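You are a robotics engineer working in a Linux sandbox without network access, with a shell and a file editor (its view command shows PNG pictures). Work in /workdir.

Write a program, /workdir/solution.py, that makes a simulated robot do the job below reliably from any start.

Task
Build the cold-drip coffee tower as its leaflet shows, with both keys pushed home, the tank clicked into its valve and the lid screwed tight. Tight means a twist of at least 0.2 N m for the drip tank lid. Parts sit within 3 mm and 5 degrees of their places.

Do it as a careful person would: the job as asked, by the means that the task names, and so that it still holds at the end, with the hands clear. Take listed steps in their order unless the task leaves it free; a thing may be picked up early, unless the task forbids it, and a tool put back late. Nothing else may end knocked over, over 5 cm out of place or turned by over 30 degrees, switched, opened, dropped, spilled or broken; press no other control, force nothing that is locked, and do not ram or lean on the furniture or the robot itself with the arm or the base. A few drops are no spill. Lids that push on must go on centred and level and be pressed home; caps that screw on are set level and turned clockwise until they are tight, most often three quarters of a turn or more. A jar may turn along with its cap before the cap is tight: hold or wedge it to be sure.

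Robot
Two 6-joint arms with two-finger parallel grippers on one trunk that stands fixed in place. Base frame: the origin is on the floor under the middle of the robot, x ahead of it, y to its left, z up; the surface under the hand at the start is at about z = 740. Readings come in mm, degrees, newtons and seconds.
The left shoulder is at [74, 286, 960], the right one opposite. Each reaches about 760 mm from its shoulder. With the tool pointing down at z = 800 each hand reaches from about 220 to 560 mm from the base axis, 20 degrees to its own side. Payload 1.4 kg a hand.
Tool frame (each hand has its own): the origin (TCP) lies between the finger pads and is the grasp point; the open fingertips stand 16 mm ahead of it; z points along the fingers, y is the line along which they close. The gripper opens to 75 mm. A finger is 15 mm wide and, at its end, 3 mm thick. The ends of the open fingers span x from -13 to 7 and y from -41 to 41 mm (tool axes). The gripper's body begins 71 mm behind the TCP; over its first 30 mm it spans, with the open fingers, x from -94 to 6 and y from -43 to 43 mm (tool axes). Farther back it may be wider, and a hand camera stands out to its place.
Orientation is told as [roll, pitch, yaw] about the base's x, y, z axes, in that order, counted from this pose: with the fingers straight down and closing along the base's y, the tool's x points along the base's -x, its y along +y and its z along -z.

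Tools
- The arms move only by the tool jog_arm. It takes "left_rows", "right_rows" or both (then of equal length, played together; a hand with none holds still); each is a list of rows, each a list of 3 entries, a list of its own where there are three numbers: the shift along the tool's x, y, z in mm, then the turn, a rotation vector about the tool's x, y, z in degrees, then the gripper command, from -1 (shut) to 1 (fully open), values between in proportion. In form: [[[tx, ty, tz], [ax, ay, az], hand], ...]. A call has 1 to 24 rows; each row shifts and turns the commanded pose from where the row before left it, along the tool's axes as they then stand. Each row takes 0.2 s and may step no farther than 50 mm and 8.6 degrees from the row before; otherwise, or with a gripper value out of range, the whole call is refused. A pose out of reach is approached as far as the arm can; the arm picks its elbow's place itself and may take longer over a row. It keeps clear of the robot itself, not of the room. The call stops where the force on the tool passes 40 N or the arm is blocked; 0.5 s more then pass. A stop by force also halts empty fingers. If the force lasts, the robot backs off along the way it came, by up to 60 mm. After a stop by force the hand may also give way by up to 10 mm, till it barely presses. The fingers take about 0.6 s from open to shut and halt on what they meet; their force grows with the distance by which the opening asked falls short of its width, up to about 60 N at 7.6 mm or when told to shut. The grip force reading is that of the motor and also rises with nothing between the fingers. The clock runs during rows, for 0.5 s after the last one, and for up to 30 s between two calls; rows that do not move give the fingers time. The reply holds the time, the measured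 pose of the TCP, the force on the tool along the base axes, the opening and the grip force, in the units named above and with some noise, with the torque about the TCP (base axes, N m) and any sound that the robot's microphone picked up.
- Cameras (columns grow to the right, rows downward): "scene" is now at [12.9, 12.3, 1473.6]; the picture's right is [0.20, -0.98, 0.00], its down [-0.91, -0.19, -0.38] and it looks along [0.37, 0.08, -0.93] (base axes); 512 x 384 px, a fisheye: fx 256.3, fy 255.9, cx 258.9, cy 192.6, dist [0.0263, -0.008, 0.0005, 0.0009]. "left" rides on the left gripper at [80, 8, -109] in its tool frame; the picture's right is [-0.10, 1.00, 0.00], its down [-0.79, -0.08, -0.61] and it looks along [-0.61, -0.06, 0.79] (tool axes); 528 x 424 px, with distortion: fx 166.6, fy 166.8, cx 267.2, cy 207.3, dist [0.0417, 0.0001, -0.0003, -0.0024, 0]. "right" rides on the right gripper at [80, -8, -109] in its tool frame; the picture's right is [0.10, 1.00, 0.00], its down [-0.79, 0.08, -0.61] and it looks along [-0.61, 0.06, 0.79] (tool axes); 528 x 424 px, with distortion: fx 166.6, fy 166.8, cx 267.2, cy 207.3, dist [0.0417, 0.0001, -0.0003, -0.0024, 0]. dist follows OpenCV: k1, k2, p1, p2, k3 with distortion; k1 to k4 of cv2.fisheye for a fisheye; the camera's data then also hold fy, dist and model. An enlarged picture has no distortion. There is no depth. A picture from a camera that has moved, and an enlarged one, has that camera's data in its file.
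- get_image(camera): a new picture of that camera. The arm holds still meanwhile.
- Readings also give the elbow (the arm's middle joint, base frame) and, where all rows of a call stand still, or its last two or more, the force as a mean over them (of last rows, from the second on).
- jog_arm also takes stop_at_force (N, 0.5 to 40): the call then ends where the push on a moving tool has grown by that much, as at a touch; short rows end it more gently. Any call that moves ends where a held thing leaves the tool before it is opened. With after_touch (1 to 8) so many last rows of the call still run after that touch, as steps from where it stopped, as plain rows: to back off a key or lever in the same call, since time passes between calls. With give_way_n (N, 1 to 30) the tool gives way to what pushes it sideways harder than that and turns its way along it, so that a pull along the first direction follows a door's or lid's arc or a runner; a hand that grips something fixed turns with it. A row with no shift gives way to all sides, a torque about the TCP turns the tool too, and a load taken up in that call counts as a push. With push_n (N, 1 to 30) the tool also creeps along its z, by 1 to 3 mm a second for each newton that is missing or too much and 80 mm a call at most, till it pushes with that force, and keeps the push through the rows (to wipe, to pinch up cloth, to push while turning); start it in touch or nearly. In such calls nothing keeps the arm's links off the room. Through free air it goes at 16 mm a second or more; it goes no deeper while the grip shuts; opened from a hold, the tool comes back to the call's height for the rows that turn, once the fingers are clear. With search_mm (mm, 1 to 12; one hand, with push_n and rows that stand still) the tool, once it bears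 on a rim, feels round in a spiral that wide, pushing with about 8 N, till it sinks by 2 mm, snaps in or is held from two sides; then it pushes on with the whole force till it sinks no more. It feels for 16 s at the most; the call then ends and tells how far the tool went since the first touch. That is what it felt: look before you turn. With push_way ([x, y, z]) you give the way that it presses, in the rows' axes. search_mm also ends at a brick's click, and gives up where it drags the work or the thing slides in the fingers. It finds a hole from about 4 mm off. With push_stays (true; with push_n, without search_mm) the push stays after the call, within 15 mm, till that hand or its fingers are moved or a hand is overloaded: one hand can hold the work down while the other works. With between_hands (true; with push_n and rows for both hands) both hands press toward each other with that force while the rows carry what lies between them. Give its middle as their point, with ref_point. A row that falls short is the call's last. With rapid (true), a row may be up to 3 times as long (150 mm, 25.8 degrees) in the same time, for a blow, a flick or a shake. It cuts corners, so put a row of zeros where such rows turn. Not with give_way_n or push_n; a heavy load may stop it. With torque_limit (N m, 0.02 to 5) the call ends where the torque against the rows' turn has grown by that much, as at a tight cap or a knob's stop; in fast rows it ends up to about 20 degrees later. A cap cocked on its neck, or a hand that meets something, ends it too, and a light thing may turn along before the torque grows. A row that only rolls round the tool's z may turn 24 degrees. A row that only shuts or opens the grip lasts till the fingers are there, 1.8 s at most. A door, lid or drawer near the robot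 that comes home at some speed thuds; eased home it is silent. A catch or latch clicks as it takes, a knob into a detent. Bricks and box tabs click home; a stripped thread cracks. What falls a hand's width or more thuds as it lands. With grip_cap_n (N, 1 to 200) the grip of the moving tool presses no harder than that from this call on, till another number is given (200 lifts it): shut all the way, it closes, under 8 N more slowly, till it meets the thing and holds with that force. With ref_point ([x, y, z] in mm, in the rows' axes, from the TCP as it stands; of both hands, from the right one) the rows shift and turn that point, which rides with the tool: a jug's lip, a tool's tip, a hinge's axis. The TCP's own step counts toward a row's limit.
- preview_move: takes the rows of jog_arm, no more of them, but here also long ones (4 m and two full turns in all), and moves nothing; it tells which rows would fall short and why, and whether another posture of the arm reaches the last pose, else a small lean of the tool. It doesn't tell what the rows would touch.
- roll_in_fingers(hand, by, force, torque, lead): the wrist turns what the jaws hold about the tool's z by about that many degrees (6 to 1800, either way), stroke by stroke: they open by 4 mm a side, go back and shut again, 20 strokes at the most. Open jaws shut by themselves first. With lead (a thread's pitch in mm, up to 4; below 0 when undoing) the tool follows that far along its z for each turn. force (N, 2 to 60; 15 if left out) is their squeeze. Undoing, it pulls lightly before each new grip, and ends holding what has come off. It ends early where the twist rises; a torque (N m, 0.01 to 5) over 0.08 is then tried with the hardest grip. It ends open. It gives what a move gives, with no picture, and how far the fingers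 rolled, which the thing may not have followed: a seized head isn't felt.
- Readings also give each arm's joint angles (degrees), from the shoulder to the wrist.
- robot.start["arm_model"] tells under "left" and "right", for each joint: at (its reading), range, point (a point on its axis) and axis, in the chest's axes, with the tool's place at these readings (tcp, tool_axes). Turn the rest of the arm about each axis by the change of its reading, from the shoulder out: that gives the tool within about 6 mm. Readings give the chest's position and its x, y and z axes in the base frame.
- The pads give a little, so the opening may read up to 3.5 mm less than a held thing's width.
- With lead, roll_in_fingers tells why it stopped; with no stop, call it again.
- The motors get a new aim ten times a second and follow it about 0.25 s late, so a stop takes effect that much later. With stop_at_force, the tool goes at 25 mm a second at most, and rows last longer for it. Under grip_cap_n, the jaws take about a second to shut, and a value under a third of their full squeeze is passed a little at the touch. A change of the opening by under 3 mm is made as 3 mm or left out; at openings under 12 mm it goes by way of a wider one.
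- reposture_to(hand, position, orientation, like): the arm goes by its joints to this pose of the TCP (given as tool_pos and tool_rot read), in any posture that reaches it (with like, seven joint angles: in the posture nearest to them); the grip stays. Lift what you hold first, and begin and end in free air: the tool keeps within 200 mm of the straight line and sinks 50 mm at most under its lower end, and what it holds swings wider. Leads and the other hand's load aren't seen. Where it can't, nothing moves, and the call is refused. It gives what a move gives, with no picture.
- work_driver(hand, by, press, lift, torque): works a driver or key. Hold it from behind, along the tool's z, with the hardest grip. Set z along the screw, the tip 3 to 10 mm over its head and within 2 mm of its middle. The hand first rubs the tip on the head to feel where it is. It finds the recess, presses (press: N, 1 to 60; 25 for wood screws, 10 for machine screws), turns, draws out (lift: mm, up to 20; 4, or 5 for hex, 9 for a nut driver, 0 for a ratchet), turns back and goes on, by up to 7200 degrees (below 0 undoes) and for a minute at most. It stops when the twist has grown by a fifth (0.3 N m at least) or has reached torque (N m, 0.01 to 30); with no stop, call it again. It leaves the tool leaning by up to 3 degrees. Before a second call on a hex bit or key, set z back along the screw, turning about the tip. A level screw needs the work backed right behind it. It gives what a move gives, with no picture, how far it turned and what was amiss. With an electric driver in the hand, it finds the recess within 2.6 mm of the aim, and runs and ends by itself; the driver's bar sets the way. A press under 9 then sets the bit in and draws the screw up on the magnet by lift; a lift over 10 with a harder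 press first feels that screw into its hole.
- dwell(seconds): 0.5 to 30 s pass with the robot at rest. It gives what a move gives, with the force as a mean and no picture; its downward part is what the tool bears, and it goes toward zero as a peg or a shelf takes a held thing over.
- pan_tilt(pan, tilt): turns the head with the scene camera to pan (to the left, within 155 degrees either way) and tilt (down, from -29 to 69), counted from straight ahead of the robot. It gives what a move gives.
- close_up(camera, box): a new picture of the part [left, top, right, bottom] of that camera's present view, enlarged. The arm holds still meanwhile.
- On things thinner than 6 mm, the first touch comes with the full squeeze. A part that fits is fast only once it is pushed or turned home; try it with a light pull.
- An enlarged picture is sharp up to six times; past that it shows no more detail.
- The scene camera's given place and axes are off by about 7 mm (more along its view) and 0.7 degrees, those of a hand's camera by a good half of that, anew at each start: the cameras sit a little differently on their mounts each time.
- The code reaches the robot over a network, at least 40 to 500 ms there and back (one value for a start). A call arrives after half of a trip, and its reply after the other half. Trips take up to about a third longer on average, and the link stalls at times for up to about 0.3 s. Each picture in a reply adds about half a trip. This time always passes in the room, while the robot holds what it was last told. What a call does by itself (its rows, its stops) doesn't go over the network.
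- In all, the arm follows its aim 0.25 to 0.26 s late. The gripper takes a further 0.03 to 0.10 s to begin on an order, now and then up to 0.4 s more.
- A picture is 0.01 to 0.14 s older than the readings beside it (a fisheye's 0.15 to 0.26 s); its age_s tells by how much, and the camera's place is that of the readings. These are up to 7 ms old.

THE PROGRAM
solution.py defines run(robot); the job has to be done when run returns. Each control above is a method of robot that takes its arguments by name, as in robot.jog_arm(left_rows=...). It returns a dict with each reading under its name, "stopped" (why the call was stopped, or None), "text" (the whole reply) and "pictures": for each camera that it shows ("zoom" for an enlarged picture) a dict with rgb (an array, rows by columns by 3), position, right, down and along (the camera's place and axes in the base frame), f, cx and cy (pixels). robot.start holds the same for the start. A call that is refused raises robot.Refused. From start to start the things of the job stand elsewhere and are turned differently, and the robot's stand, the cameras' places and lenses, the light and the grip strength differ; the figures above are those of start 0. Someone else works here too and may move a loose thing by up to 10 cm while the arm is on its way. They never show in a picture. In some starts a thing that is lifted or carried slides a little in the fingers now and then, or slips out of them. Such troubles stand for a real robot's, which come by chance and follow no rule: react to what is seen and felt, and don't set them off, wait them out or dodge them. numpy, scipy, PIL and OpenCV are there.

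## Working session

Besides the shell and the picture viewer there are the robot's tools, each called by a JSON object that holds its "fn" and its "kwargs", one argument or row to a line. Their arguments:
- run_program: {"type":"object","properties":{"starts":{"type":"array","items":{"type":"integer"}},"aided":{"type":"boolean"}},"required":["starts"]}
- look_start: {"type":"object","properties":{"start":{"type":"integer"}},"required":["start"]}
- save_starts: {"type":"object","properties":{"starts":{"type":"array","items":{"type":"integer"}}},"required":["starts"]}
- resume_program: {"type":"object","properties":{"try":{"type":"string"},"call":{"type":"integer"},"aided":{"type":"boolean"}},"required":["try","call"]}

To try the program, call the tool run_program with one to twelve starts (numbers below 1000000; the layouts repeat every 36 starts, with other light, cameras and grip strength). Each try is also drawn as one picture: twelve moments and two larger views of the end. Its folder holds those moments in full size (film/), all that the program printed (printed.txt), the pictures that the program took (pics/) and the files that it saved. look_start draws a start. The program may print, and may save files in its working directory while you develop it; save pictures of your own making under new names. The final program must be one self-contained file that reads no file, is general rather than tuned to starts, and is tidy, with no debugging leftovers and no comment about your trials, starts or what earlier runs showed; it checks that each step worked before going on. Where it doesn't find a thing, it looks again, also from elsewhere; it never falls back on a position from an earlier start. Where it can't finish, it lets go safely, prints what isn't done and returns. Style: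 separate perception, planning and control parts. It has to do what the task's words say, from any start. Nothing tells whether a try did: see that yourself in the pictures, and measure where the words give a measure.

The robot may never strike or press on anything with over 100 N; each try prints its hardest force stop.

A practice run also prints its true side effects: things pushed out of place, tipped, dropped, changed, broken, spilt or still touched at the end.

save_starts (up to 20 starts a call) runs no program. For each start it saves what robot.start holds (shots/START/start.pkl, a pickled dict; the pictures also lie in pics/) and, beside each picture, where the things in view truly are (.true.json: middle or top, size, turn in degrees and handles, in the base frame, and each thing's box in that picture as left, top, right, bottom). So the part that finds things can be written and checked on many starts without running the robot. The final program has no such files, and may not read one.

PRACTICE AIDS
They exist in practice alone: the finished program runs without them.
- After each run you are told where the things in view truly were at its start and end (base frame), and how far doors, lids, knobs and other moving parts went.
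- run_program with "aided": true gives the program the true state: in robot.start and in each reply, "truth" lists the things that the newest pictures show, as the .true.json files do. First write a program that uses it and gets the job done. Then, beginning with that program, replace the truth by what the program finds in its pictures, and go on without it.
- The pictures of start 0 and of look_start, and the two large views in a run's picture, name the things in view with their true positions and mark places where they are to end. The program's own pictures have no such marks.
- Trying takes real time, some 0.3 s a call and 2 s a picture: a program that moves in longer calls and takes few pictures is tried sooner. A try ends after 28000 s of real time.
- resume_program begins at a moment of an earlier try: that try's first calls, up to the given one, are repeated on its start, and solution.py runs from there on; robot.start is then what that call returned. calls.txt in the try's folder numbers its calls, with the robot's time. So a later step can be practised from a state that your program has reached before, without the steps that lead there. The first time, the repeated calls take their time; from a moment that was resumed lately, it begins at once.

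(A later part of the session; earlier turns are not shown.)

```bash
cd /workdir; ls; wc -l src/*.py dev/*.py; cat dev/mk.sh; cat src/00_head.py src/10_geometry.py
```

```text
__pycache__
dev
pics
runs
shots
solution.py
src
start0
   13 src/00_head.py
  167 src/10_geometry.py
  222 src/20_shapes.py
  146 src/30_robot.py
  195 src/40_fit.py
  159 src/45_find.py
   30 dev/cal1.py
   39 dev/cal2.py
   35 dev/cal3.py
   26 dev/cal4.py
   93 dev/dims.py
   24 dev/dv.py
   37 dev/ex1.py
   27 dev/ex2.py
   25 dev/ex3.py
   57 dev/ex4.py
   29 dev/ex5.py
   25 dev/ex6.py
    8 dev/ex7.py
   66 dev/exlib.py
   26 dev/fing.py
   17 dev/gover.py
   65 dev/kin.py
   14 dev/mont.py
   20 dev/tfind.py
   11 dev/truth.py
 1576 total
#!/bin/bash
# usage: mk.sh SECONDS file...   (development build with a watchdog)
t=$1; shift
{ echo "import faulthandler,sys; faulthandler.dump_traceback_later($t, exit=True, file=open('watchdog.txt','w'))"; cat "$@"; } > /workdir/solution.py
python3 -m py_compile /workdir/solution.py && echo built
"""Builds the cold-drip coffee tower with two arms.

The file has five parts: geometry, models (the parts and the robot), perception,
planning and control. Lengths are in mm, angles in degrees, forces in newtons.
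"""
import itertools
import math

import cv2
import numpy as np
from scipy.spatial import ConvexHull
from scipy.spatial.transform import Rotation


# =============================================================================
# Geometry
# =============================================================================

X, Y, Z = np.eye(3)
DEGREE = math.pi / 180


def unit(v):
    v = np.asarray(v, float)
    return v / np.maximum(np.linalg.norm(v, axis=-1, keepdims=True), 1e-12)


def norm(v):
    return float(np.linalg.norm(v))


def wrap(angle):
    return (angle + 180.0) % 360.0 - 180.0


def sind(angle):
    return np.sin(angle * DEGREE)


def cosd(angle):
    return np.cos(angle * DEGREE)


def azimuth(v):
    return float(np.degrees(np.arctan2(v[1], v[0])))


def angle_between(a, b):
    return float(np.degrees(np.arccos(np.clip(unit(a) @ unit(b), -1.0, 1.0))))


def rot(vector):
    return Rotation.from_rotvec(np.asarray(vector, float), degrees=True).as_matrix()


def rotvec(R):
    return Rotation.from_matrix(R).as_rotvec(degrees=True)


def rx(angle):
    c, s = math.cos(angle * DEGREE), math.sin(angle * DEGREE)
    return np.array([[1.0, 0.0, 0.0], [0.0, c, -s], [0.0, s, c]])


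def ry(angle):
    c, s = math.cos(angle * DEGREE), math.sin(angle * DEGREE)
    return np.array([[c, 0.0, s], [0.0, 1.0, 0.0], [-s, 0.0, c]])


def rz(angle):
    c, s = math.cos(angle * DEGREE), math.sin(angle * DEGREE)
    return np.array([[c, -s, 0.0], [s, c, 0.0], [0.0, 0.0, 1.0]])


def turn_onto(a, b):
    """The least rotation that takes direction a to direction b."""
    axis = np.cross(a, b)
    if norm(axis) < 1e-9:
        axis = np.cross(a, X if abs(a[0]) < 0.9 else Y)
    return rot(unit(axis) * angle_between(a, b))


class Pose:
    """A place p and axes R (as columns)."""

    def __init__(self, p=(0.0, 0.0, 0.0), R=None):
        self.p = np.array(p, float)
        self.R = np.eye(3) if R is None else np.array(R, float)

    def __matmul__(self, other):
        return Pose(self.p + self.R @ other.p, self.R @ other.R)

    def __call__(self, points):
        return np.asarray(points, float) @ self.R.T + self.p

    def local(self, points):
        return (np.asarray(points, float) - self.p) @ self.R

    def inv(self):
        return Pose(-self.R.T @ self.p, self.R.T)

    def shifted(self, shift):
        return Pose(self.p + shift, self.R)

    def turned(self, R, about):
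        return Pose(about + R @ (self.p - about), R @ self.R)

    def stepped(self, step):
        """This pose after a shift and a turn (six numbers) in its own axes."""
        return self @ Pose(step[:3], rot(step[3:]))

    def step_to(self, other):
        return np.r_[self.local(other.p), rotvec(self.R.T @ other.R)]

    def toward(self, other, share):
        return self.stepped(self.step_to(other) * share)


class Frame:
    """A pose within a parent frame; with a shape it is a body that pictures can show."""

    def __init__(self, pose, parent=None, shape=None, name=''):
        self.pose, self.parent, self.shape, self.name = pose, parent, shape, name

    def world(self):
        return self.pose if self.parent is None else self.parent.world() @ self.pose

    def chain(self):
        return [self] + ([] if self.parent is None else self.parent.chain())

    def put(self, world_pose):
        self.pose = world_pose if self.parent is None else self.parent.world().inv() @ world_pose

    def attach(self, parent):
        world_pose = self.world()
        self.parent = parent
        self.put(world_pose)


class Solid:
    """A convex body: the points x with normals @ x <= offsets. Its cloud dots its edges."""

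    def __init__(self, corners, spacing=7.0):
        corners = np.asarray(corners, float)
        hull = ConvexHull(corners)
        planes = np.unique(hull.equations.round(4), axis=0)
        dots = [corners[hull.vertices]]
        for face, neighbours in enumerate(hull.neighbors):
            for k, other in enumerate(neighbours):
                if other > face and hull.equations[face, :3] @ hull.equations[other, :3] < 0.995:
                    a, b = corners[np.delete(hull.simplices[face], k)]
                    dots.append(np.linspace(a, b, 2 + int(norm(b - a) / spacing / 1.3))[1:-1])
        self.cloud = np.vstack(dots)
        self.normals, self.offsets = planes[:, :3], -planes[:, 3]
        self.corners = corners
        self.middle = (corners.min(0) + corners.max(0)) / 2
        self.radius = np.linalg.norm(corners - self.middle, axis=1).max()

    def distance(self, points):
        return (points @ self.normals.T - self.offsets).max(-1)

    def hides(self, eye, points, grow):
        """Whether the body, grown by so much, lies between the eye and each point."""
        room = self.offsets + grow - self.normals @ eye
        rate = (points - eye) @ self.normals.T
        rate = np.where(np.abs(rate) < 1e-9, 1e-9, rate)
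        t = room / rate
        enter = np.where(rate < 0, t, 0.0).max(1)
        leave = np.where(rate > 0, t, 1.0).min(1)
        return np.maximum(enter, 0.0) < np.minimum(leave, 1.0)


def box(x, y, z):
    return Solid(list(itertools.product(x, y, z)))


def drum(*levels):
    """A round solid from its (radius, z) levels."""
    angles = np.arange(16) * 22.5
    return Solid([(r * cosd(a), r * sind(a), z) for r, z in levels for a in angles], spacing=9.0)
```

```bash
cd /workdir; cat src/20_shapes.py src/30_robot.py
```

```text
# =============================================================================
# Models: the parts
# =============================================================================

TABLE = 740.0
STEP_EDGE, WHITE_LINE = 0, 1


class Shape:
    """What a thing looks like (its edges) and what room it takes (its solids)."""

    def __init__(self, solids, glass=False, spacing=2.5):
        self.solids, self.glass, self.spacing = solids, glass, spacing
        self.corners = np.vstack([s.corners for s in solids])
        self.middle = (self.corners.min(0) + self.corners.max(0)) / 2
        self.radius = np.linalg.norm(self.corners - self.middle, axis=1).max()
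        self.cloud = np.vstack([s.cloud for s in solids])
        self.samples = np.zeros((0, 13))
        self.flanks = []
        self.round = False

    def distance(self, points):
        return np.min([solid.distance(points) for solid in self.solids], axis=0)

    def core(self):
        """Points spread through the inside."""
        random = np.random.default_rng(0)
        return np.vstack([0.3 * s.middle + 0.7 * s.cloud[random.integers(len(s.cloud), size=24 // len(self.solids))]
                          for s in self.solids])

    def add(self, points, tangents, face_a, face_b, kind=STEP_EDGE):
        columns = np.broadcast_arrays(points, unit(tangents), unit(face_a), unit(face_b))
        self.samples = np.vstack([self.samples, np.c_[np.hstack(columns), np.full(len(points), kind)]])

    def along(self, a, b):
        count = max(1, round(norm(b - a) / self.spacing))
        return a + (b - a) * ((np.arange(count) + 0.5) / count)[:, None]

    def prism(self, outline, low, high, hole=False, pose=Pose(), faces=(1, -1)):
        """Adds the edges of an anticlockwise outline that runs from z = low to z = high."""
        outline = np.c_[np.asarray(outline, float), np.zeros(len(outline))]
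        sides = np.roll(outline, -1, 0) - outline
        outward = unit(np.cross(sides, Z))
        for i, (corner, side, out) in enumerate(zip(outline, sides, outward)):
            for face in faces:
                start = corner + Z * (high if face > 0 else low)
                self.add(pose(self.along(start, start + side)), pose.R @ side, pose.R @ Z * face,
                         pose.R @ (Z * face if hole else out))
            if not hole and np.cross(outward[i - 1], out)[2] > 0.6:
                self.add(pose(self.along(corner + Z * low, corner + Z * high)), pose.R @ Z,
                         pose.R @ outward[i - 1], pose.R @ out)
        return self

    def circle(self, radius, z, face_a, face_b, kind=STEP_EDGE):
        """Adds a circle round the z axis; the faces beside it are given as (outward, up)."""
        count = max(12, round(2 * np.pi * radius / self.spacing))
        angles = np.arange(count) * 360.0 / count
        out = np.c_[cosd(angles), sind(angles), np.zeros(count)]
        self.add(out * radius + Z * z, np.cross(Z, out), out * face_a[0] + Z * face_a[1],
                 out * face_b[0] + Z * face_b[1], kind)
        return self

    def lathe(self, profile):
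        """Adds the edges of an outer profile of (radius, z) points, from the bottom up."""
        self.round = True
        profile = np.array([(0.0, profile[0][1])] + list(profile) + [(0.0, profile[-1][1])])
        runs = np.diff(profile, axis=0)
        faces = unit(np.c_[runs[:, 1], -runs[:, 0]])
        for i in range(1, len(profile) - 1):
            if runs[i - 1][0] * runs[i][1] - runs[i - 1][1] * runs[i][0] > 0:
                self.circle(*profile[i], faces[i - 1], faces[i])
            if runs[i][1] > 2.5:
                self.flanks.append((self.along(profile[i], profile[i + 1]), faces[i]))
        return self

    def edges(self, eye):
        """Points, tangents and kinds of the edges that face an eye (in the shape's axes)."""
        s = self.samples
        sight = unit(eye - s[:, :3])
        s = s[np.maximum((sight * s[:, 6:9]).sum(1), (sight * s[:, 9:12]).sum(1)) > 0.04]
        points, tangents, kinds = [s[:, :3]], [s[:, 3:6]], [s[:, 12]]
        for levels, (out, up) in self.flanks:
            cosine = (out * levels[0, 0] - up * (eye[2] - levels[0, 1])) / max(out * norm(eye[:2]), 1e-6)
            if abs(cosine) > 0.95:
                continue
            for side in (-1, 1):
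                radial = rz(azimuth(eye) + side * np.degrees(np.arccos(cosine))) @ X
                points.append(levels[:, :1] * radial + levels[:, 1:] * Z)
                tangents.append(np.tile(out * Z - up * radial, (len(levels), 1)))
                kinds.append(np.full(len(levels), STEP_EDGE))
        return np.vstack(points), np.vstack(tangents), np.concatenate(kinds)


def rectangle(length, width, x=0.0, y=0.0, corner=0.0):
    points = []
    for k, (sx, sy) in enumerate(((1, 1), (-1, 1), (-1, -1), (1, -1))):
        for a in (90 * k + np.linspace(0, 90, 5) if corner else [0.0]):
            points.append((x + sx * (length / 2 - corner) + corner * cosd(a),
                           y + sy * (width / 2 - corner) + corner * sind(a)))
    return points


def mirrored(half):
    """An outline from its right half, listed from the bottom up."""
    return list(half) + [(-x, y) for x, y in reversed(half)]



SLOT_X = 58.0
FLAT = (0, 1)
UPRIGHT_SIDE = (1, 0)


def base_shape():
    shape = Shape([box((-94, 94), (-60, 60), (0, 24)), box((-100, 100), (-54, 54), (0, 24))])
    shape.prism(rectangle(200, 120, corner=8), 2, 24, faces=(1,))
    for side in (-1, 1):
        shape.prism(rectangle(12.6, 40.6, x=side * SLOT_X), 2, 24, hole=True, faces=(1,))
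    return shape.circle(29.8, 24, FLAT, FLAT)


def shelf_shape(width, slot, hole):
    half = width / 2
    shape = Shape([box((-84, 84), (-half, half), (0, 10)), box((-90, 90), (6 - half, half - 6), (0, 10))])
    shape.prism(rectangle(180, width, corner=8), 0, 10)
    for side in (-1, 1):
        shape.prism(rectangle(13, slot, x=side * SLOT_X), 0, 10, hole=True)
    return shape.circle(hole, 10, FLAT, FLAT).circle(hole, 0, (0, -1), (0, -1))


def upright_shape():
    """Width along x, thickness along y, the tenon's end at z = 0."""
    shape = Shape([box((-20, 20), (-6, 6), (0, 18.5)), box((-28, 28), (-6, 6), (18.5, 121.5)),
                   box((-18, 18), (-6, 6), (121.5, 241.5)), box((-11, 11), (-6, 6), (241.5, 275.5))])
    steps = [(20, 0), (20, 18.5), (28, 18.5), (28, 121.7), (18, 121.7), (18, 242), (11, 242), (11, 276)]
    shape.prism(mirrored(steps), -6, 6, pose=Pose(R=rx(90)))
    return shape.prism(rectangle(10.2, 9.5, y=257), -6, 6, hole=True, pose=Pose(R=rx(90)))


def key_shape():
    """The shank points along -x."""
    shape = Shape([box((7, 21), (-8, 8), (0, 22)), box((-20, 7), (-4.6, 4.6), (0, 8.4))], spacing=1.5)
    shape.prism(rectangle(14, 16, x=14), 0, 22)
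    return shape.prism([(7, 4.65), (-17, 4.65), (-21, 3), (-21, -3), (-17, -4.65), (7, -4.65)], 0, 8.4)


def with_rings(shape, radius, *heights):
    for z in heights:
        shape.circle(radius + 0.1, z, UPRIGHT_SIDE, UPRIGHT_SIDE, WHITE_LINE)
    return shape


def carafe_shape():
    shape = Shape([drum((29, 0), (29, 50), (21, 63)), drum((21, 63), (21, 72))], glass=True)
    shape.lathe([(27, 0), (29, 2), (29, 50), (21, 63), (21, 72)])
    return with_rings(shape.circle(17.9, 72, FLAT, FLAT).circle(26.4, 4, FLAT, FLAT), 29, 22.2, 40.2)


def chamber_shape():
    shape = Shape([drum((26, 20), (26, 80)), drum((11.7, 0), (11.7, 20))], glass=True)
    shape.lathe([(10.2, 0), (11.7, 1.5), (11.7, 20), (26, 20), (26, 80)])
    return with_rings(shape.circle(23, 80, FLAT, FLAT).circle(23, 23, FLAT, FLAT), 26, 49.8)


def tank_shape():
    shape = Shape([drum((11, 14.3), (29, 25.7), (29, 80.3), (25.5, 83.6)), drum((25.5, 83.6), (25.5, 96)),
                   drum((11, 0), (11, 14.3))], glass=True)
    shape.lathe([(9.5, 0), (11, 1.5), (11, 14.3), (29, 25.7), (29, 80.3), (25.5, 83.6), (25.5, 96)])
    for z in (3.9, 6.5):
        shape.circle(11.3, z, UPRIGHT_SIDE, UPRIGHT_SIDE)
    return with_rings(shape, 29, 41.4, 58.8, 76.2)


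def plug_shape(plug, plug_height, top, height):
    shape = Shape([drum((top, plug_height), (top, height)), drum((plug - 1.8, 0), (plug, 2), (plug, plug_height))])
    return shape.lathe([(plug - 1.8, 0), (plug, 2), (plug, plug_height), (top, plug_height), (top, height)])


def valve_shape():
    shape = Shape([drum((16, 26), (16, 44)), drum((3.1, 0), (7.9, 5.7), (7.9, 26))], spacing=1.8)
    return shape.lathe([(3.1, 0), (7.9, 5.7), (7.9, 26), (16, 26), (16, 44)]).circle(12.4, 44, FLAT, FLAT)


def filter_shape():
    shape = Shape([drum((22, 0), (22, 2.5)), drum((3.9, 2.5), (3.9, 74))])
    return shape.lathe([(22, 0), (22, 2.5), (3.9, 2.5), (3.9, 73), (2, 74)]).circle(18.9, 2.5, FLAT, FLAT)


SHAPES = {
    'base': base_shape(),
    'carafe': carafe_shape(),
    'funnel': plug_shape(17.2, 8, 24, 19),
    'upright': upright_shape(),
    'wide shelf': shelf_shape(58, 37, 12.5),
    'chamber': chamber_shape(),
    'filter': filter_shape(),
    'spreader': plug_shape(22.2, 7, 28, 17).circle(26.4, 17, FLAT, FLAT),
    'narrow shelf': shelf_shape(44, 23, 8.4),
    'key': key_shape(),
    'valve': valve_shape(),
    'tank': tank_shape(),
    'lid': Shape([drum((29, 0), (29, 14))]).lathe([(29, 0), (29, 12.5), (27.5, 14)]),
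}
COLOURS = {'base': 'wood', 'carafe': 'glass', 'funnel': 'black', 'upright': 'wood', 'wide shelf': 'wood',
           'chamber': 'glass', 'filter': 'steel', 'spreader': 'red', 'narrow shelf': 'wood', 'key': 'pale',
           'valve': 'brass', 'tank': 'glass', 'lid': 'black'}

# The ways a part can rest, the usual one first.
STANDING, LYING, UPTURNED = np.eye(3), ry(90), ry(180)
RESTS = {'base': [STANDING], 'carafe': [STANDING, LYING, UPTURNED], 'funnel': [STANDING, UPTURNED],
         'upright': [rx(90), LYING], 'wide shelf': [STANDING], 'chamber': [STANDING, LYING, UPTURNED],
         'filter': [STANDING, ry(104)], 'spreader': [STANDING, UPTURNED], 'narrow shelf': [STANDING],
         'key': [STANDING, rx(90), rx(-90), LYING], 'valve': [STANDING, LYING, ry(68), UPTURNED],
         'tank': [LYING, UPTURNED, STANDING], 'lid': [STANDING, UPTURNED]}


def resting(shape, R, x=0.0, y=0.0):
    """The pose of a shape that lies on the table with axes R and its middle over (x, y)."""
    middle = R @ shape.middle
    return Pose((x - middle[0], y - middle[1], TABLE - (shape.corners @ R[2]).min()), R)


# =============================================================================
# Models: the robot
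# =============================================================================

DOWN = np.diag([-1.0, 1.0, -1.0])
OPEN = 75.0
JOINT_LOW = np.array([-148.0, -88.0, 22.0, -88.0, 2.0, -118.0])
JOINT_HIGH = np.array([173.0, 118.0, 175.0, 88.0, 178.0, 118.0])
SHOULDER, UPPER_ARM, FOREARM, FOREARM_RISE, WRIST, HAND, HAND_OFFSET = 20.0, 264.0, 245.0, 60.0, 74.0, 166.3, 44.0


def tool_axes(roll, pitch, yaw):
    return rz(yaw) @ ry(pitch) @ rx(roll) @ DOWN


def finger_shape(side):
    """A finger in tool axes, with its gripping face at y = 0."""
    def slab(*levels):
        return Solid([(x, side * y, z) for z, back, inner, outer in levels for x in (back, 7) for y in (inner, outer)])

    return Shape([slab((16, -6, 0, 2.5), (10, -12, 0, 3.5), (-12, -28, 0, 8)),
                  slab((-12, -28, 0, 8), (-42, -53, 1, 20)),
                  slab((-42, -53, 1, 20), (-56, -94, 1, 25), (-72, -94, 1, 25))])


def palm_shape(side):
    motor = [(-HAND_OFFSET + 32 * cosd(a), 32 * sind(a), z) for a in range(0, 360, 45) for z in (-88, -195)]
    return Shape([box((-94, 7), (-43, 43), (-88, -65)), Solid(motor), box((-94, -70), (-16, 16), (-110, -88)),
                  box((-15, 80), (side * 6 - 6, side * 6 + 6), (-131, -120)),
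                  box((72, 101), (side * 9 - 12, side * 9 + 12), (-137, -109))])


class Arm:
    """An arm's kinematics, its learnt errors and the frames that ride on it.

    The errors are, in this order: the joints' offsets, their sag for each N m of load, their play,
    the shift and turn of the arm's foot, and the shift and turn of the camera on its mount.
    """

    OFFSET, SAG, PLAY, FOOT, MOUNT = (slice(k, k + 6) for k in range(0, 30, 6))
    USUAL = np.r_[0.2, 0.5, -0.2, 0, 0.4, 0, 0, 0.04, 0.04, 0.35, 0.6, 0, -0.125, -0.02, -0.01, -0.01, -0.05, -0.03,
                  0, 0, 4, 0, -1, 0, np.zeros(6)]
    DOUBT = np.r_[0.6, 0.5, 0.7, 3, 1.2, 2.5, 0, 0.01, 0.08, 0.2, 0.3, 0, 0.02, 0.01, 0.01, 0.01, 0.02, 0.01,
                  13, 7, 3, 0.2, 0.4, 0.6, 4.5, 3.5, 6.5, 0.35, 0.35, 0.35]
    WORKPLACE = np.array([420.0, 0.0, TABLE])

    def __init__(self, name):
        self.name, self.side = name, 1 if name == 'left' else -1
        self.foot = np.array([60.0, 300.0 * self.side, 960.0])
        self.tool = Frame(Pose(), shape=palm_shape(self.side), name=name + ' hand')
        self.mount = Frame(Pose(), self.tool)
        self.fingers = [Frame(Pose(), self.tool, finger_shape(side), name + ' finger') for side in (1, -1)]
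        self.lens = np.array([80.0, 8.0 * self.side, -109.0])
        self.q, self.lag = None, np.zeros(6)
        self.reading, self.opening, self.held = Pose(), OPEN, None
        self.learn(self.USUAL.copy(), np.diag(self.DOUBT ** 2))

    def learn(self, errors, covariance):
        self.errors, self.covariance = errors, covariance
        self.stand = Pose(self.WORKPLACE).stepped(errors[self.FOOT]) @ Pose(-self.WORKPLACE)
        self.mount.pose = Pose().stepped(errors[self.MOUNT])
        if self.q is not None:
            self.tool.pose = self.place(self.q, self.lag)

    def note(self, reading, opening):
        """Takes in a reading of the tool's pose and of the opening."""
        q = self.inverse(reading, stretch=True)
        if self.q is not None:
            self.lag = np.clip(self.lag + (q - self.q) / 0.15, -1, 1)
        self.q, self.reading, self.opening = q, reading, opening
        self.tool.pose = self.place(q, self.lag)
        for finger, side in zip(self.fingers, (1, -1)):
            finger.pose = Pose(Y * side * opening / 2)

    def links(self, q):
        """The tool's pose, and a point on each joint's axis with that axis, for an ideal arm."""
        plane = rz(-self.side * q[0])
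        shoulder = self.foot + SHOULDER * plane[:, 0]
        elbow = shoulder + plane @ ry(q[1])[:, 2] * UPPER_ARM
        wrist = elbow + plane @ ry(q[1] + q[2] - 90) @ (FOREARM, 0, FOREARM_RISE)
        bent = plane @ ry(q[1] + q[2] + q[3] - 180)
        knuckle = wrist - WRIST * bent[:, 2]
        hand = bent @ rx(self.side * (q[4] - 90)) @ rz(self.side * q[5])
        tool = Pose(knuckle + hand @ (-HAND_OFFSET, 0, -HAND), hand @ DOWN)
        return (tool, np.array([self.foot, shoulder, elbow, wrist, knuckle, knuckle]),
                np.array([-self.side * Z, *[plane[:, 1]] * 3, self.side * bent[:, 0], self.side * hand[:, 2]]))

    def forward(self, q):
        return self.links(q)[0]

    def inverse(self, pose, stretch=False):
        """The joint angles of an ideal arm for a pose of the tool, or None beyond its reach."""
        x, y, z = pose.p - pose.R @ (HAND_OFFSET, 0, HAND) - self.foot
        heading = math.degrees(math.atan2(y, x))
        hand = rz(-heading) @ pose.R @ DOWN
        pitch = math.atan2(hand[0, 2], hand[2, 2])
        out, up = math.hypot(x, y) - SHOULDER + WRIST * math.sin(pitch), z + WRIST * math.cos(pitch)
        forearm = math.hypot(FOREARM, FOREARM_RISE)
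        cosine = (out ** 2 + up ** 2 - UPPER_ARM ** 2 - forearm ** 2) / (2 * UPPER_ARM * forearm)
        if abs(cosine) > 1 and not stretch:
            return None
        bend = math.acos(max(-1.0, min(1.0, cosine)))
        lean = math.atan2(out, up) - math.atan2(forearm * math.sin(bend), UPPER_ARM + forearm * math.cos(bend))
        elbow = bend + math.atan2(FOREARM_RISE, FOREARM)
        return np.array([-self.side * heading, math.degrees(lean), math.degrees(elbow),
                         wrap(math.degrees(pitch - lean - elbow) + 180),
                         90 - self.side * math.degrees(math.asin(max(-1.0, min(1.0, hand[1, 2])))),
                         self.side * math.degrees(math.atan2(hand[1, 0], hand[1, 1]))])

    @staticmethod
    def load(q):
        """The torque of the arm's own weight on each joint."""
        pitch = q[1] + q[2] + q[3] - 180
        wrist = -sind(pitch) * (0.8 + 0.53 * sind(q[4]))
        elbow = wrist + 4.2 * sind(q[1] + q[2]) - 1.03 * cosd(q[1] + q[2])
        return np.array([0, elbow + 7.0 * sind(q[1]), elbow, wrist, 0.53 * cosd(pitch) * cosd(q[4]), 0])

    def bend(self, q, lag=0.0):
        return self.errors[self.OFFSET] + self.errors[self.SAG] * self.load(q) + self.errors[self.PLAY] * lag

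    def place(self, q, lag=0.0):
        """Where the tool truly is when the motors stand at q."""
        return self.stand @ self.forward(q + self.bend(q, lag))

    def solve(self, pose):
        """The motor angles that truly bring the tool to a pose, or None beyond its reach."""
        q = self.inverse(self.stand.inv() @ pose)
        return None if q is None else q - self.bend(q - self.errors[self.OFFSET])

    def slopes(self):
        """How the tool's true pose (a step in its own axes) changes with the errors."""
        tool, points, axes = self.links(self.q + self.bend(self.q))

        def turning(about, directions):
            return np.c_[np.radians(np.cross(directions, tool.p - about)) @ tool.R, directions @ tool.R].T

        joints = turning(points, axes)
        return np.hstack([joints, joints * self.load(self.q), joints * self.lag, np.vstack([tool.R.T, np.zeros((3, 3))]),
                          turning(self.WORKPLACE, np.eye(3)), np.zeros((6, 6))])


def joint_room(q):
    """Degrees between these joint angles and the nearest limit."""
    return -99.0 if q is None else float(min((q - JOINT_LOW).min(), (JOINT_HIGH - q).min()))
```

```bash
cd /workdir; cat src/40_fit.py src/45_find.py
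```

```text
# =============================================================================
# Perception: fitting the models to pictures
# =============================================================================

class View:
    """An enlarged picture, free of distortion, and the frame of the camera that took it."""

    DIRECTIONS = 8

    def __init__(self, picture, camera):
        self.rgb, self.camera = picture['rgb'], camera
        self.f, self.centre = float(picture['f']), np.array([picture['cx'], picture['cy']], float)
        self.size = np.array(self.rgb.shape[1::-1])
        self.image = cv2.GaussianBlur(255 * (self.rgb.astype(np.float32) / 255) ** 0.8, (0, 0), 0.8)
        self.dx = cv2.Sobel(self.image, cv2.CV_32F, 1, 0) / 4
        self.dy = cv2.Sobel(self.image, cv2.CV_32F, 0, 1) / 4
        self.grain = max(0.6, float(np.percentile(np.sqrt((self.dx ** 2 + self.dy ** 2).sum(2)), 35)))
        self._distances = None

    def project(self, points):
        local = self.camera.world().local(points)
        return self.centre + self.f * local[..., :2] / np.maximum(local[..., 2:], 1.0)

    def inside(self, pixels, border=4):
        return ((pixels > border) & (pixels < self.size - 1 - border)).all(-1)

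    def distances(self):
        """For each direction, how far every pixel is from an edge that faces that way."""
        if self._distances is None:
            dx, dy = (cv2.GaussianBlur(d, (0, 0), 0.8) for d in (self.dx, self.dy))
            found = cv2.Canny((16 * dx).astype(np.int16), (16 * dy).astype(np.int16),
                              16 * 1.2 * self.grain, 16 * 2.2 * self.grain, L2gradient=True) > 0
            facing = np.arctan2(2 * (dx * dy).sum(2), (dx * dx - dy * dy).sum(2)) / (2 * np.pi)
            self._distances = np.stack([
                cv2.distanceTransform(
                    np.uint8(~(found & (np.abs((facing - k / self.DIRECTIONS + 0.5) % 1 - 0.5) < 0.1))),
                    cv2.DIST_L2, 3) for k in range(self.DIRECTIONS)])
        return self._distances

    def edge_offsets(self, pixels, normals, kinds, reach):
        """How far along its normal each pixel is from the likeliest edge, and how clear that is."""
        span = np.arange(-reach - 3.0, reach + 3.01, 0.5, dtype=np.float32)
        across = np.c_[-normals[:, 1], normals[:, 0]]
        profile = 0
        for side in (-2.4, -1.2, 0.0, 1.2, 2.4):
            at = np.float32((pixels + side * across)[:, None] + span[:, None] * normals[:, None])
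            profile = profile + cv2.remap(self.image, at[..., 0], at[..., 1], cv2.INTER_LINEAR,
                                          borderMode=cv2.BORDER_REPLICATE) / 5
        step = np.linalg.norm(profile[:, 7:-3] - profile[:, 3:-7], axis=2)
        red = profile[..., 0]
        line = 1.5 * (red[:, 5:-5] - (red[:, :-10] + red[:, 10:]) / 2 - np.abs(red[:, :-10] - red[:, 10:]) / 4)
        response = np.where(kinds[:, None] == WHITE_LINE, np.maximum(line, 0), step)
        before, peak, after = response[:, :-2], response[:, 1:-1], response[:, 2:]
        where = span[6:-6] + 0.25 * (before - after) / np.minimum(before - 2 * peak + after, -1e-6)
        clear = peak ** 2 / (peak ** 2 + (2.5 * self.grain) ** 2) * ((peak >= before) & (peak > after))
        worth = clear * (peak + 1e-6) ** 0.25 * np.exp(-0.5 * (span[6:-6] / (0.6 * reach)) ** 2)
        rows, best = np.arange(len(pixels)), worth.argmax(1)
        return np.clip(where[rows, best], -reach, reach), clear[rows, best]


def spread(*sigmas):
    """Columns that span how far a frame may be off: three shifts and three turns in its own axes."""
    return np.diag(np.array(sigmas, float))[:, np.array(sigmas) > 0]


class Fit:
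    """Moves the free frames until the bodies' edges lie on those of the pictures.

    free maps each frame to its spread; blockers are bodies that only hide things.
    """

    EDGE_NOISE = 1.5

    def __init__(self, views, bodies, free, blockers=()):
        self.views, self.bodies, self.free = list(views), list(bodies), dict(free)
        self.blockers = [b for b in dict.fromkeys(self.bodies + list(blockers)) if not b.shape.glass]
        self.start = {frame: frame.pose for frame in self.free}
        ends = np.cumsum([0] + [s.shape[1] for s in self.free.values()])
        self.slot = {frame: slice(a, b) for frame, a, b in zip(self.free, ends, ends[1:])}
        self.x = np.zeros(ends[-1])
        self.covariance = np.eye(ends[-1])
        self.support, self.seen, self.sets = {}, {}, []

    def apply(self, x):
        self.x = x
        for frame, columns in self.free.items():
            frame.pose = self.start[frame].stepped(columns @ x[self.slot[frame]])

    def collect(self):
        """Lists, for each picture and body, the edge samples that should show."""
        self.sets = []
        for view, body in itertools.product(self.views, self.bodies):
            eye, pose = view.camera.world().p, body.world()
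            points, tangents, kinds = body.shape.edges(pose.local(eye))
            world = pose(points)
            keep = np.flatnonzero(view.inside(view.project(world)) & (world[:, 2] > TABLE - 8)
                                  & (view.camera.world().local(world)[:, 2] > 25))
            for other in self.blockers:
                if len(keep):
                    keep = keep[~hidden(other, eye, world[keep], -0.7 if other is body else 0.3)]
            if len(keep):
                self.sets.append((view, body, points[keep], tangents[keep], kinds[keep]))

    def linearise(self, view, body, points, tangents):
        """Pixels and normals of edge samples, and how the pixels move with the unknowns."""
        pose, camera = body.world(), view.camera.world()
        world = pose(points)
        local = camera.local(world)
        depth = np.maximum(local[:, 2:], 1.0)
        lens = view.f / depth[:, :, None] * (camera.R.T[:2] - (local[:, :2] / depth)[:, :, None] * camera.R.T[2])
        along = unit((lens @ (tangents @ pose.R.T)[:, :, None])[..., 0])
        slopes = np.zeros((len(points), 2, len(self.x)))
        for sign, chain in ((1, body.chain()), (-1, view.camera.chain())):
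            for frame in chain:
                if frame in self.free:
                    at = frame.world()
                    swing = np.radians(np.cross((world - at.p)[:, None], lens))
                    slopes[:, :, self.slot[frame]] += sign * np.dstack([lens @ at.R, swing @ at.R]) @ self.free[frame]
        return view.centre + view.f * local[:, :2] / depth, np.c_[-along[:, 1], along[:, 0]], slopes

    def search(self, tries=1200):
        """Finds the rough answer by trying many at once, with ever sharper eyes."""
        self.collect()
        total = sum(len(s[2]) for s in self.sets)
        if total < 8:
            return self
        parts, every = [], max(1, total // 350)
        for view, body, points, tangents, _ in self.sets:
            pixels, normals, slopes = self.linearise(view, body, points[::every], tangents[::every])
            facing = np.round(np.arctan2(normals[:, 1], normals[:, 0]) / np.pi * view.DIRECTIONS)
            parts.append((view, np.float32(pixels), facing.astype(int) % view.DIRECTIONS, np.float32(slopes)))
        slopes = np.concatenate([p[3] for p in parts]).reshape(-1, len(self.x))
        power, axes = np.linalg.eigh(2 * slopes.T @ slopes / len(slopes))
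        swing = np.sqrt(np.maximum(power, 1e-9))
        random = np.random.default_rng(len(slopes))
        blur = float(np.clip(swing.max() / 4, 1.5, 9.0))
        steps = 1.2 * random.standard_normal((2 * tries, len(self.x))) * np.minimum(1, swing / blur) @ axes.T
        steps[0] = 0
        for level in range(7):
            score = -0.004 * ((self.x + steps) ** 2).sum(1)
            for view, pixels, facing, slope in parts:
                at = np.rint(pixels[:, :, None] + slope @ np.float32(steps.T)).astype(np.int32)
                far = view.distances()[facing[:, None], at[:, 1].clip(0, view.size[1] - 1),
                                       at[:, 0].clip(0, view.size[0] - 1)]
                score += (1 / (1 + (far / blur) ** 2)).sum(0) / (len(slopes) / 2)
            best = steps[np.argsort(-score)[:max(6, 60 >> level)]]
            jitter = random.standard_normal((tries, len(self.x))) * np.minimum(0.5, 0.8 * blur / swing) @ axes.T
            steps = np.vstack([best, best[random.integers(len(best), size=tries)]
                               + jitter * random.uniform(0.2, 1.0, (tries, 1))])
            blur = max(1.2, 0.65 * blur)
        self.apply(self.x + best[0])
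        return self

    def refine(self, reaches=(5, 4, 3, 2, 2)):
        """Least squares on the edges nearby; notes how well each body is borne out."""
        for turn, reach in enumerate(reaches):
            if turn in (0, 2):
                self.collect()
            if not self.sets:
                break
            rows = []
            for view, body, points, tangents, kinds in self.sets:
                pixels, normals, slopes = self.linearise(view, body, points, tangents)
                rows.append(((normals[:, :, None] * slopes).sum(1), *view.edge_offsets(pixels, normals, kinds, reach)))
            slopes, offsets, clear = (np.concatenate(c) for c in zip(*rows))
            step = np.zeros(len(self.x))
            for _ in range(4):
                weight = clear / (1 + ((offsets - slopes @ step) / (0.3 * reach)) ** 2) / self.EDGE_NOISE ** 2
                self.covariance = np.linalg.inv((slopes.T * weight) @ slopes + np.eye(len(step)))
                step = self.covariance @ (slopes.T @ (weight * offsets) - self.x)
            self.apply(self.x + step)
            hits = {body: [] for body in self.bodies}
            for (_, body, *_), (slope, offset, clarity) in zip(self.sets, rows):
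                hits[body] += list(clarity * (np.abs(offset - slope @ step) < 1.3))
            self.seen = {body: len(h) for body, h in hits.items()}
            self.support = {body: float(np.sum(h)) / (len(h) + 5) for body, h in hits.items()}
        return self

    def undo(self):
        self.apply(np.zeros(len(self.x)))


def hidden(body, eye, points, grow):
    """Which points a body hides from an eye."""
    pose = body.world()
    eye, points = pose.local(eye), pose.local(points)
    sight = unit(points - eye)
    result = np.zeros(len(points), bool)
    for solid in body.shape.solids:
        near = np.flatnonzero(np.linalg.norm(np.cross(sight, solid.middle - eye), axis=1) < solid.radius + 2)
        if len(near):
            result[near] |= solid.hides(eye, points[near], grow)
    return result


# =============================================================================
# Perception: finding things on the table
# =============================================================================

TABLE_COLOUR = np.array([80.0, 130.0, 175.0])


class TableMap(View):
    """Pictures from one viewpoint, redrawn as by a camera there that looks straight down."""

    SCALE = 0.9
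    FAR, NEAR, LEFT, RIGHT = 880.0, 130.0, 660.0, -680.0

    def __init__(self, views):
        self.eye = views[0].camera.world().p
        ys, xs = np.meshgrid(np.arange(self.LEFT, self.RIGHT, -self.SCALE), np.arange(self.FAR, self.NEAR, -self.SCALE))
        self.spots = np.dstack([xs, ys, np.full_like(xs, TABLE)])
        total, weight = np.zeros(self.spots.shape, np.float32), np.zeros(xs.shape, np.float32)
        for view in views:
            at = np.float32(view.project(self.spots))
            share = np.clip(np.minimum(at, view.size - 1 - at).min(2) / 20, 0, 1).astype(np.float32) * view.f ** 2
            share *= view.camera.world().local(self.spots)[..., 2] > 25
            tile = np.float32(cv2.remap(view.rgb, at[..., 0], at[..., 1], cv2.INTER_LINEAR)) + 1
            both = (share > 0) & (weight > 0)
            if both.sum() > 500:
                tile *= np.median(total[both] / weight[both, None] / tile[both], axis=0)
            total += tile * share[..., None]
            weight += share
        self.covered = weight > 0
        rgb = total / np.maximum(weight, 1e-6)[..., None]
        blue = (rgb[..., 2] > 1.3 * rgb[..., 0]) & (rgb[..., 2] > 70)
        if blue.sum() > 500:
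            rgb *= TABLE_COLOUR / np.median(rgb[blue], axis=0)
        picture = {'rgb': np.uint8(rgb.clip(0, 255)), 'f': (self.eye[2] - TABLE) / self.SCALE,
                   'cx': (self.LEFT - self.eye[1]) / self.SCALE, 'cy': (self.FAR - self.eye[0]) / self.SCALE}
        super().__init__(picture, Frame(Pose(self.eye, np.c_[-Y, -X, -Z])))
        self.masks = self.sort_colours()
        self.table, self.foreign = self.outline()

    def sort_colours(self):
        red, green, blue = cv2.split(np.log(cv2.GaussianBlur(np.float32(self.rgb), (0, 0), 1.2) + 4))
        warmth, tint, light = red - blue, green - (red + blue) / 2, np.exp(green)
        masks = {'wood': (warmth > 0.05) & (warmth < 1.1) & (np.abs(tint) < 0.2) & (light < 160),
                 'red': (warmth > 0.5) & (tint < -0.2),
                 'brass': (warmth > 0.4) & (tint > 0.25),
                 'black': (warmth < 0.05) & (light < 72),
                 'pale': (np.abs(warmth) < 0.42) & (light > 125),
                 'blue': (warmth < -0.6) & (light > 60)}
        masks['steel'] = masks['black'] | (np.abs(warmth + 0.25) < 0.3)
        plain, teal = np.float32(masks['blue']), green - blue
        usual = cv2.blur(teal * plain, (151, 151)) / np.maximum(cv2.blur(plain, (151, 151)), 1e-3)
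        masks['glass'] = closed((teal > np.minimum(usual + 0.03, -0.2)) & (light > 60), 11)
        return {name: mask & self.covered for name, mask in masks.items()}

    def outline(self):
        """Masks of the table top and of the big pale things on it."""
        table, foreign = np.zeros((2, *self.covered.shape), np.uint8)
        patches = [c for c in outlines(opened(self.masks['blue'], 21)) if cv2.contourArea(c) > 8000]
        if patches:
            cv2.fillConvexPoly(table, cv2.convexHull(np.vstack(patches)), 1)
        _, labels = cv2.connectedComponents(np.uint8(~closed(self.masks['pale'], 7) & self.covered))
        enclosed = labels != np.bincount(labels[self.masks['blue']], minlength=1).argmax()
        for contour in outlines(opened(closed(enclosed & self.covered, 15), 81)):
            cv2.fillConvexPoly(foreign, cv2.convexHull(contour), 1)
        return table > 0, foreign > 0

    def lookup(self, image, pixels):
        at = np.rint(pixels).astype(int)
        return image[at[..., 1].clip(0, self.size[1] - 1), at[..., 0].clip(0, self.size[0] - 1)]

    def scan(self, kind, rest, taken, near=None):
        """The likeliest poses of a part that rests so, best first; taken masks what is spoken for."""
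        shape = SHAPES[kind]
        mask = self.masks[COLOURS[kind]] & ~taken
        pitch = 4.0 if shape.radius > 80 else 2.5
        upright_round = shape.round and abs(rest[2, 2]) > 0.99
        span = 180 if COLOURS[kind] == 'wood' and kind != 'upright' else 360
        yaws = [0.0] if upright_round else np.arange(0, span, 4.0 if shape.radius > 80 else 10.0)
        spots = self.spots[::round(pitch / self.SCALE), ::round(pitch / self.SCALE)].reshape(-1, 3)
        spots = spots[self.lookup(self.table & ~self.foreign, self.project(spots))]
        if near is not None:
            spots = spots[np.linalg.norm(spots[:, :2] - near[0][:2], axis=1) < near[1]]
        size = max(3, round(np.sort(np.ptp(shape.corners, axis=0))[1] / self.SCALE / 1.5))
        middles = spots + Z * (resting(shape, rest)(shape.middle)[2] - TABLE)
        density = self.lookup(cv2.blur(np.float32(mask), (size, size)), self.project(middles))
        if kind == 'key':
            density *= self.lookup(cv2.blur(np.float32(mask), (61, 61)), self.project(middles)) < 0.45
        spots = spots[density > 0.3]
        cells = np.round(spots[:, 0] / 90) * 100 + np.round(spots[:, 1] / 90)
        found, core = [], shape.core()
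        for cell, yaw in itertools.product(np.unique(cells), yaws):
            here = spots[cells == cell]
            pose = resting(shape, rz(yaw) @ rest, *here[0, :2])
            shifts = here - here[0]
            share = self.lookup(mask, self.slid(pose(core), shifts)).mean(1)
            shifts, share = shifts[share > 0.55], share[share > 0.55]
            if len(shifts):
                score = self.likeness(shape, pose, shifts, 0.7 * pitch / self.SCALE) * np.minimum(share, 0.8)
                found.append((score.max(), pose.shifted(shifts[score.argmax()])))
        best = []
        for _, pose in sorted(found, key=lambda f: -f[0])[:60]:
            if all(np.abs(pose(core) - other(core)).max() > 12 for other in best):
                best.append(pose)
        return best

    def slid(self, points, shifts):
        """The pixels of points for each of many shifts along the table."""
        return self.project(points) - shifts[:, None, 1::-1] * (self.f / (self.eye[2] - points[:, 2:]))

    def likeness(self, shape, pose, shifts, blur):
        points, tangents, _ = shape.edges(pose.local(self.eye))
        every = max(1, len(points) // 90)
        points, tangents = pose(points[::every]), tangents[::every] @ pose.R.T
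        along = self.project(points + tangents) - self.project(points)
        facing = np.round(np.arctan2(along[:, 0], -along[:, 1]) / np.pi * self.DIRECTIONS).astype(int)
        at = np.rint(self.slid(points, shifts)).astype(int).clip(0, self.size - 1)
        far = self.distances()[facing % self.DIRECTIONS, at[..., 1], at[..., 0]]
        return (1 / (1 + (far / blur) ** 2)).mean(1)

    def silhouette(self, body):
        mask = np.zeros(self.covered.shape, np.uint8)
        for solid in body.shape.solids:
            if body.world()(solid.corners)[:, 2].max() < self.eye[2] - 40:
                hull = cv2.convexHull(np.int32(self.project(body.world()(solid.corners)).clip(-4000, 4000)))
                cv2.fillConvexPoly(mask, hull, 1)
        return mask > 0

    def find(self, kind, rests, taken, blockers=(), near=None):
        """The best match for a part as (worth, pose), or (0, None)."""
        best = (0.0, None)
        for rest in rests:
            for pose in self.scan(kind, rest, taken, near)[:10 if kind == 'key' else 5]:
                ground = Frame(Pose(pose(SHAPES[kind].middle)))
                body = Frame(ground.pose.inv() @ pose, ground, SHAPES[kind])
                fit = Fit([self], [body], {ground: spread(3, 3, 4, 1, 1, 5)}, blockers).search(300).refine((3, 2, 2))
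                inside, mask = self.silhouette(body), self.masks[COLOURS[kind]] & ~taken
                rim = grown(inside, 17) & ~grown(inside, 5)
                share, spill = (mask[part].sum() / (part.sum() + 1) for part in (inside, rim))
                worth = fit.support.get(body, 0.0) * min(1.0, share / 0.6) * (1 - spill * (0.25 if body.shape.glass else 1))
                best = max(best, (worth, body.world()), key=lambda b: b[0])
        return best


def outlines(mask):
    return cv2.findContours(np.uint8(mask), cv2.RETR_EXTERNAL, cv2.CHAIN_APPROX_SIMPLE)[0]


def grown(mask, size):
    return cv2.dilate(np.uint8(mask), np.ones((size, size))) > 0


def closed(mask, size):
    return ~grown(~grown(mask, size), size)


def opened(mask, size):
    return ~closed(~mask, size)
```

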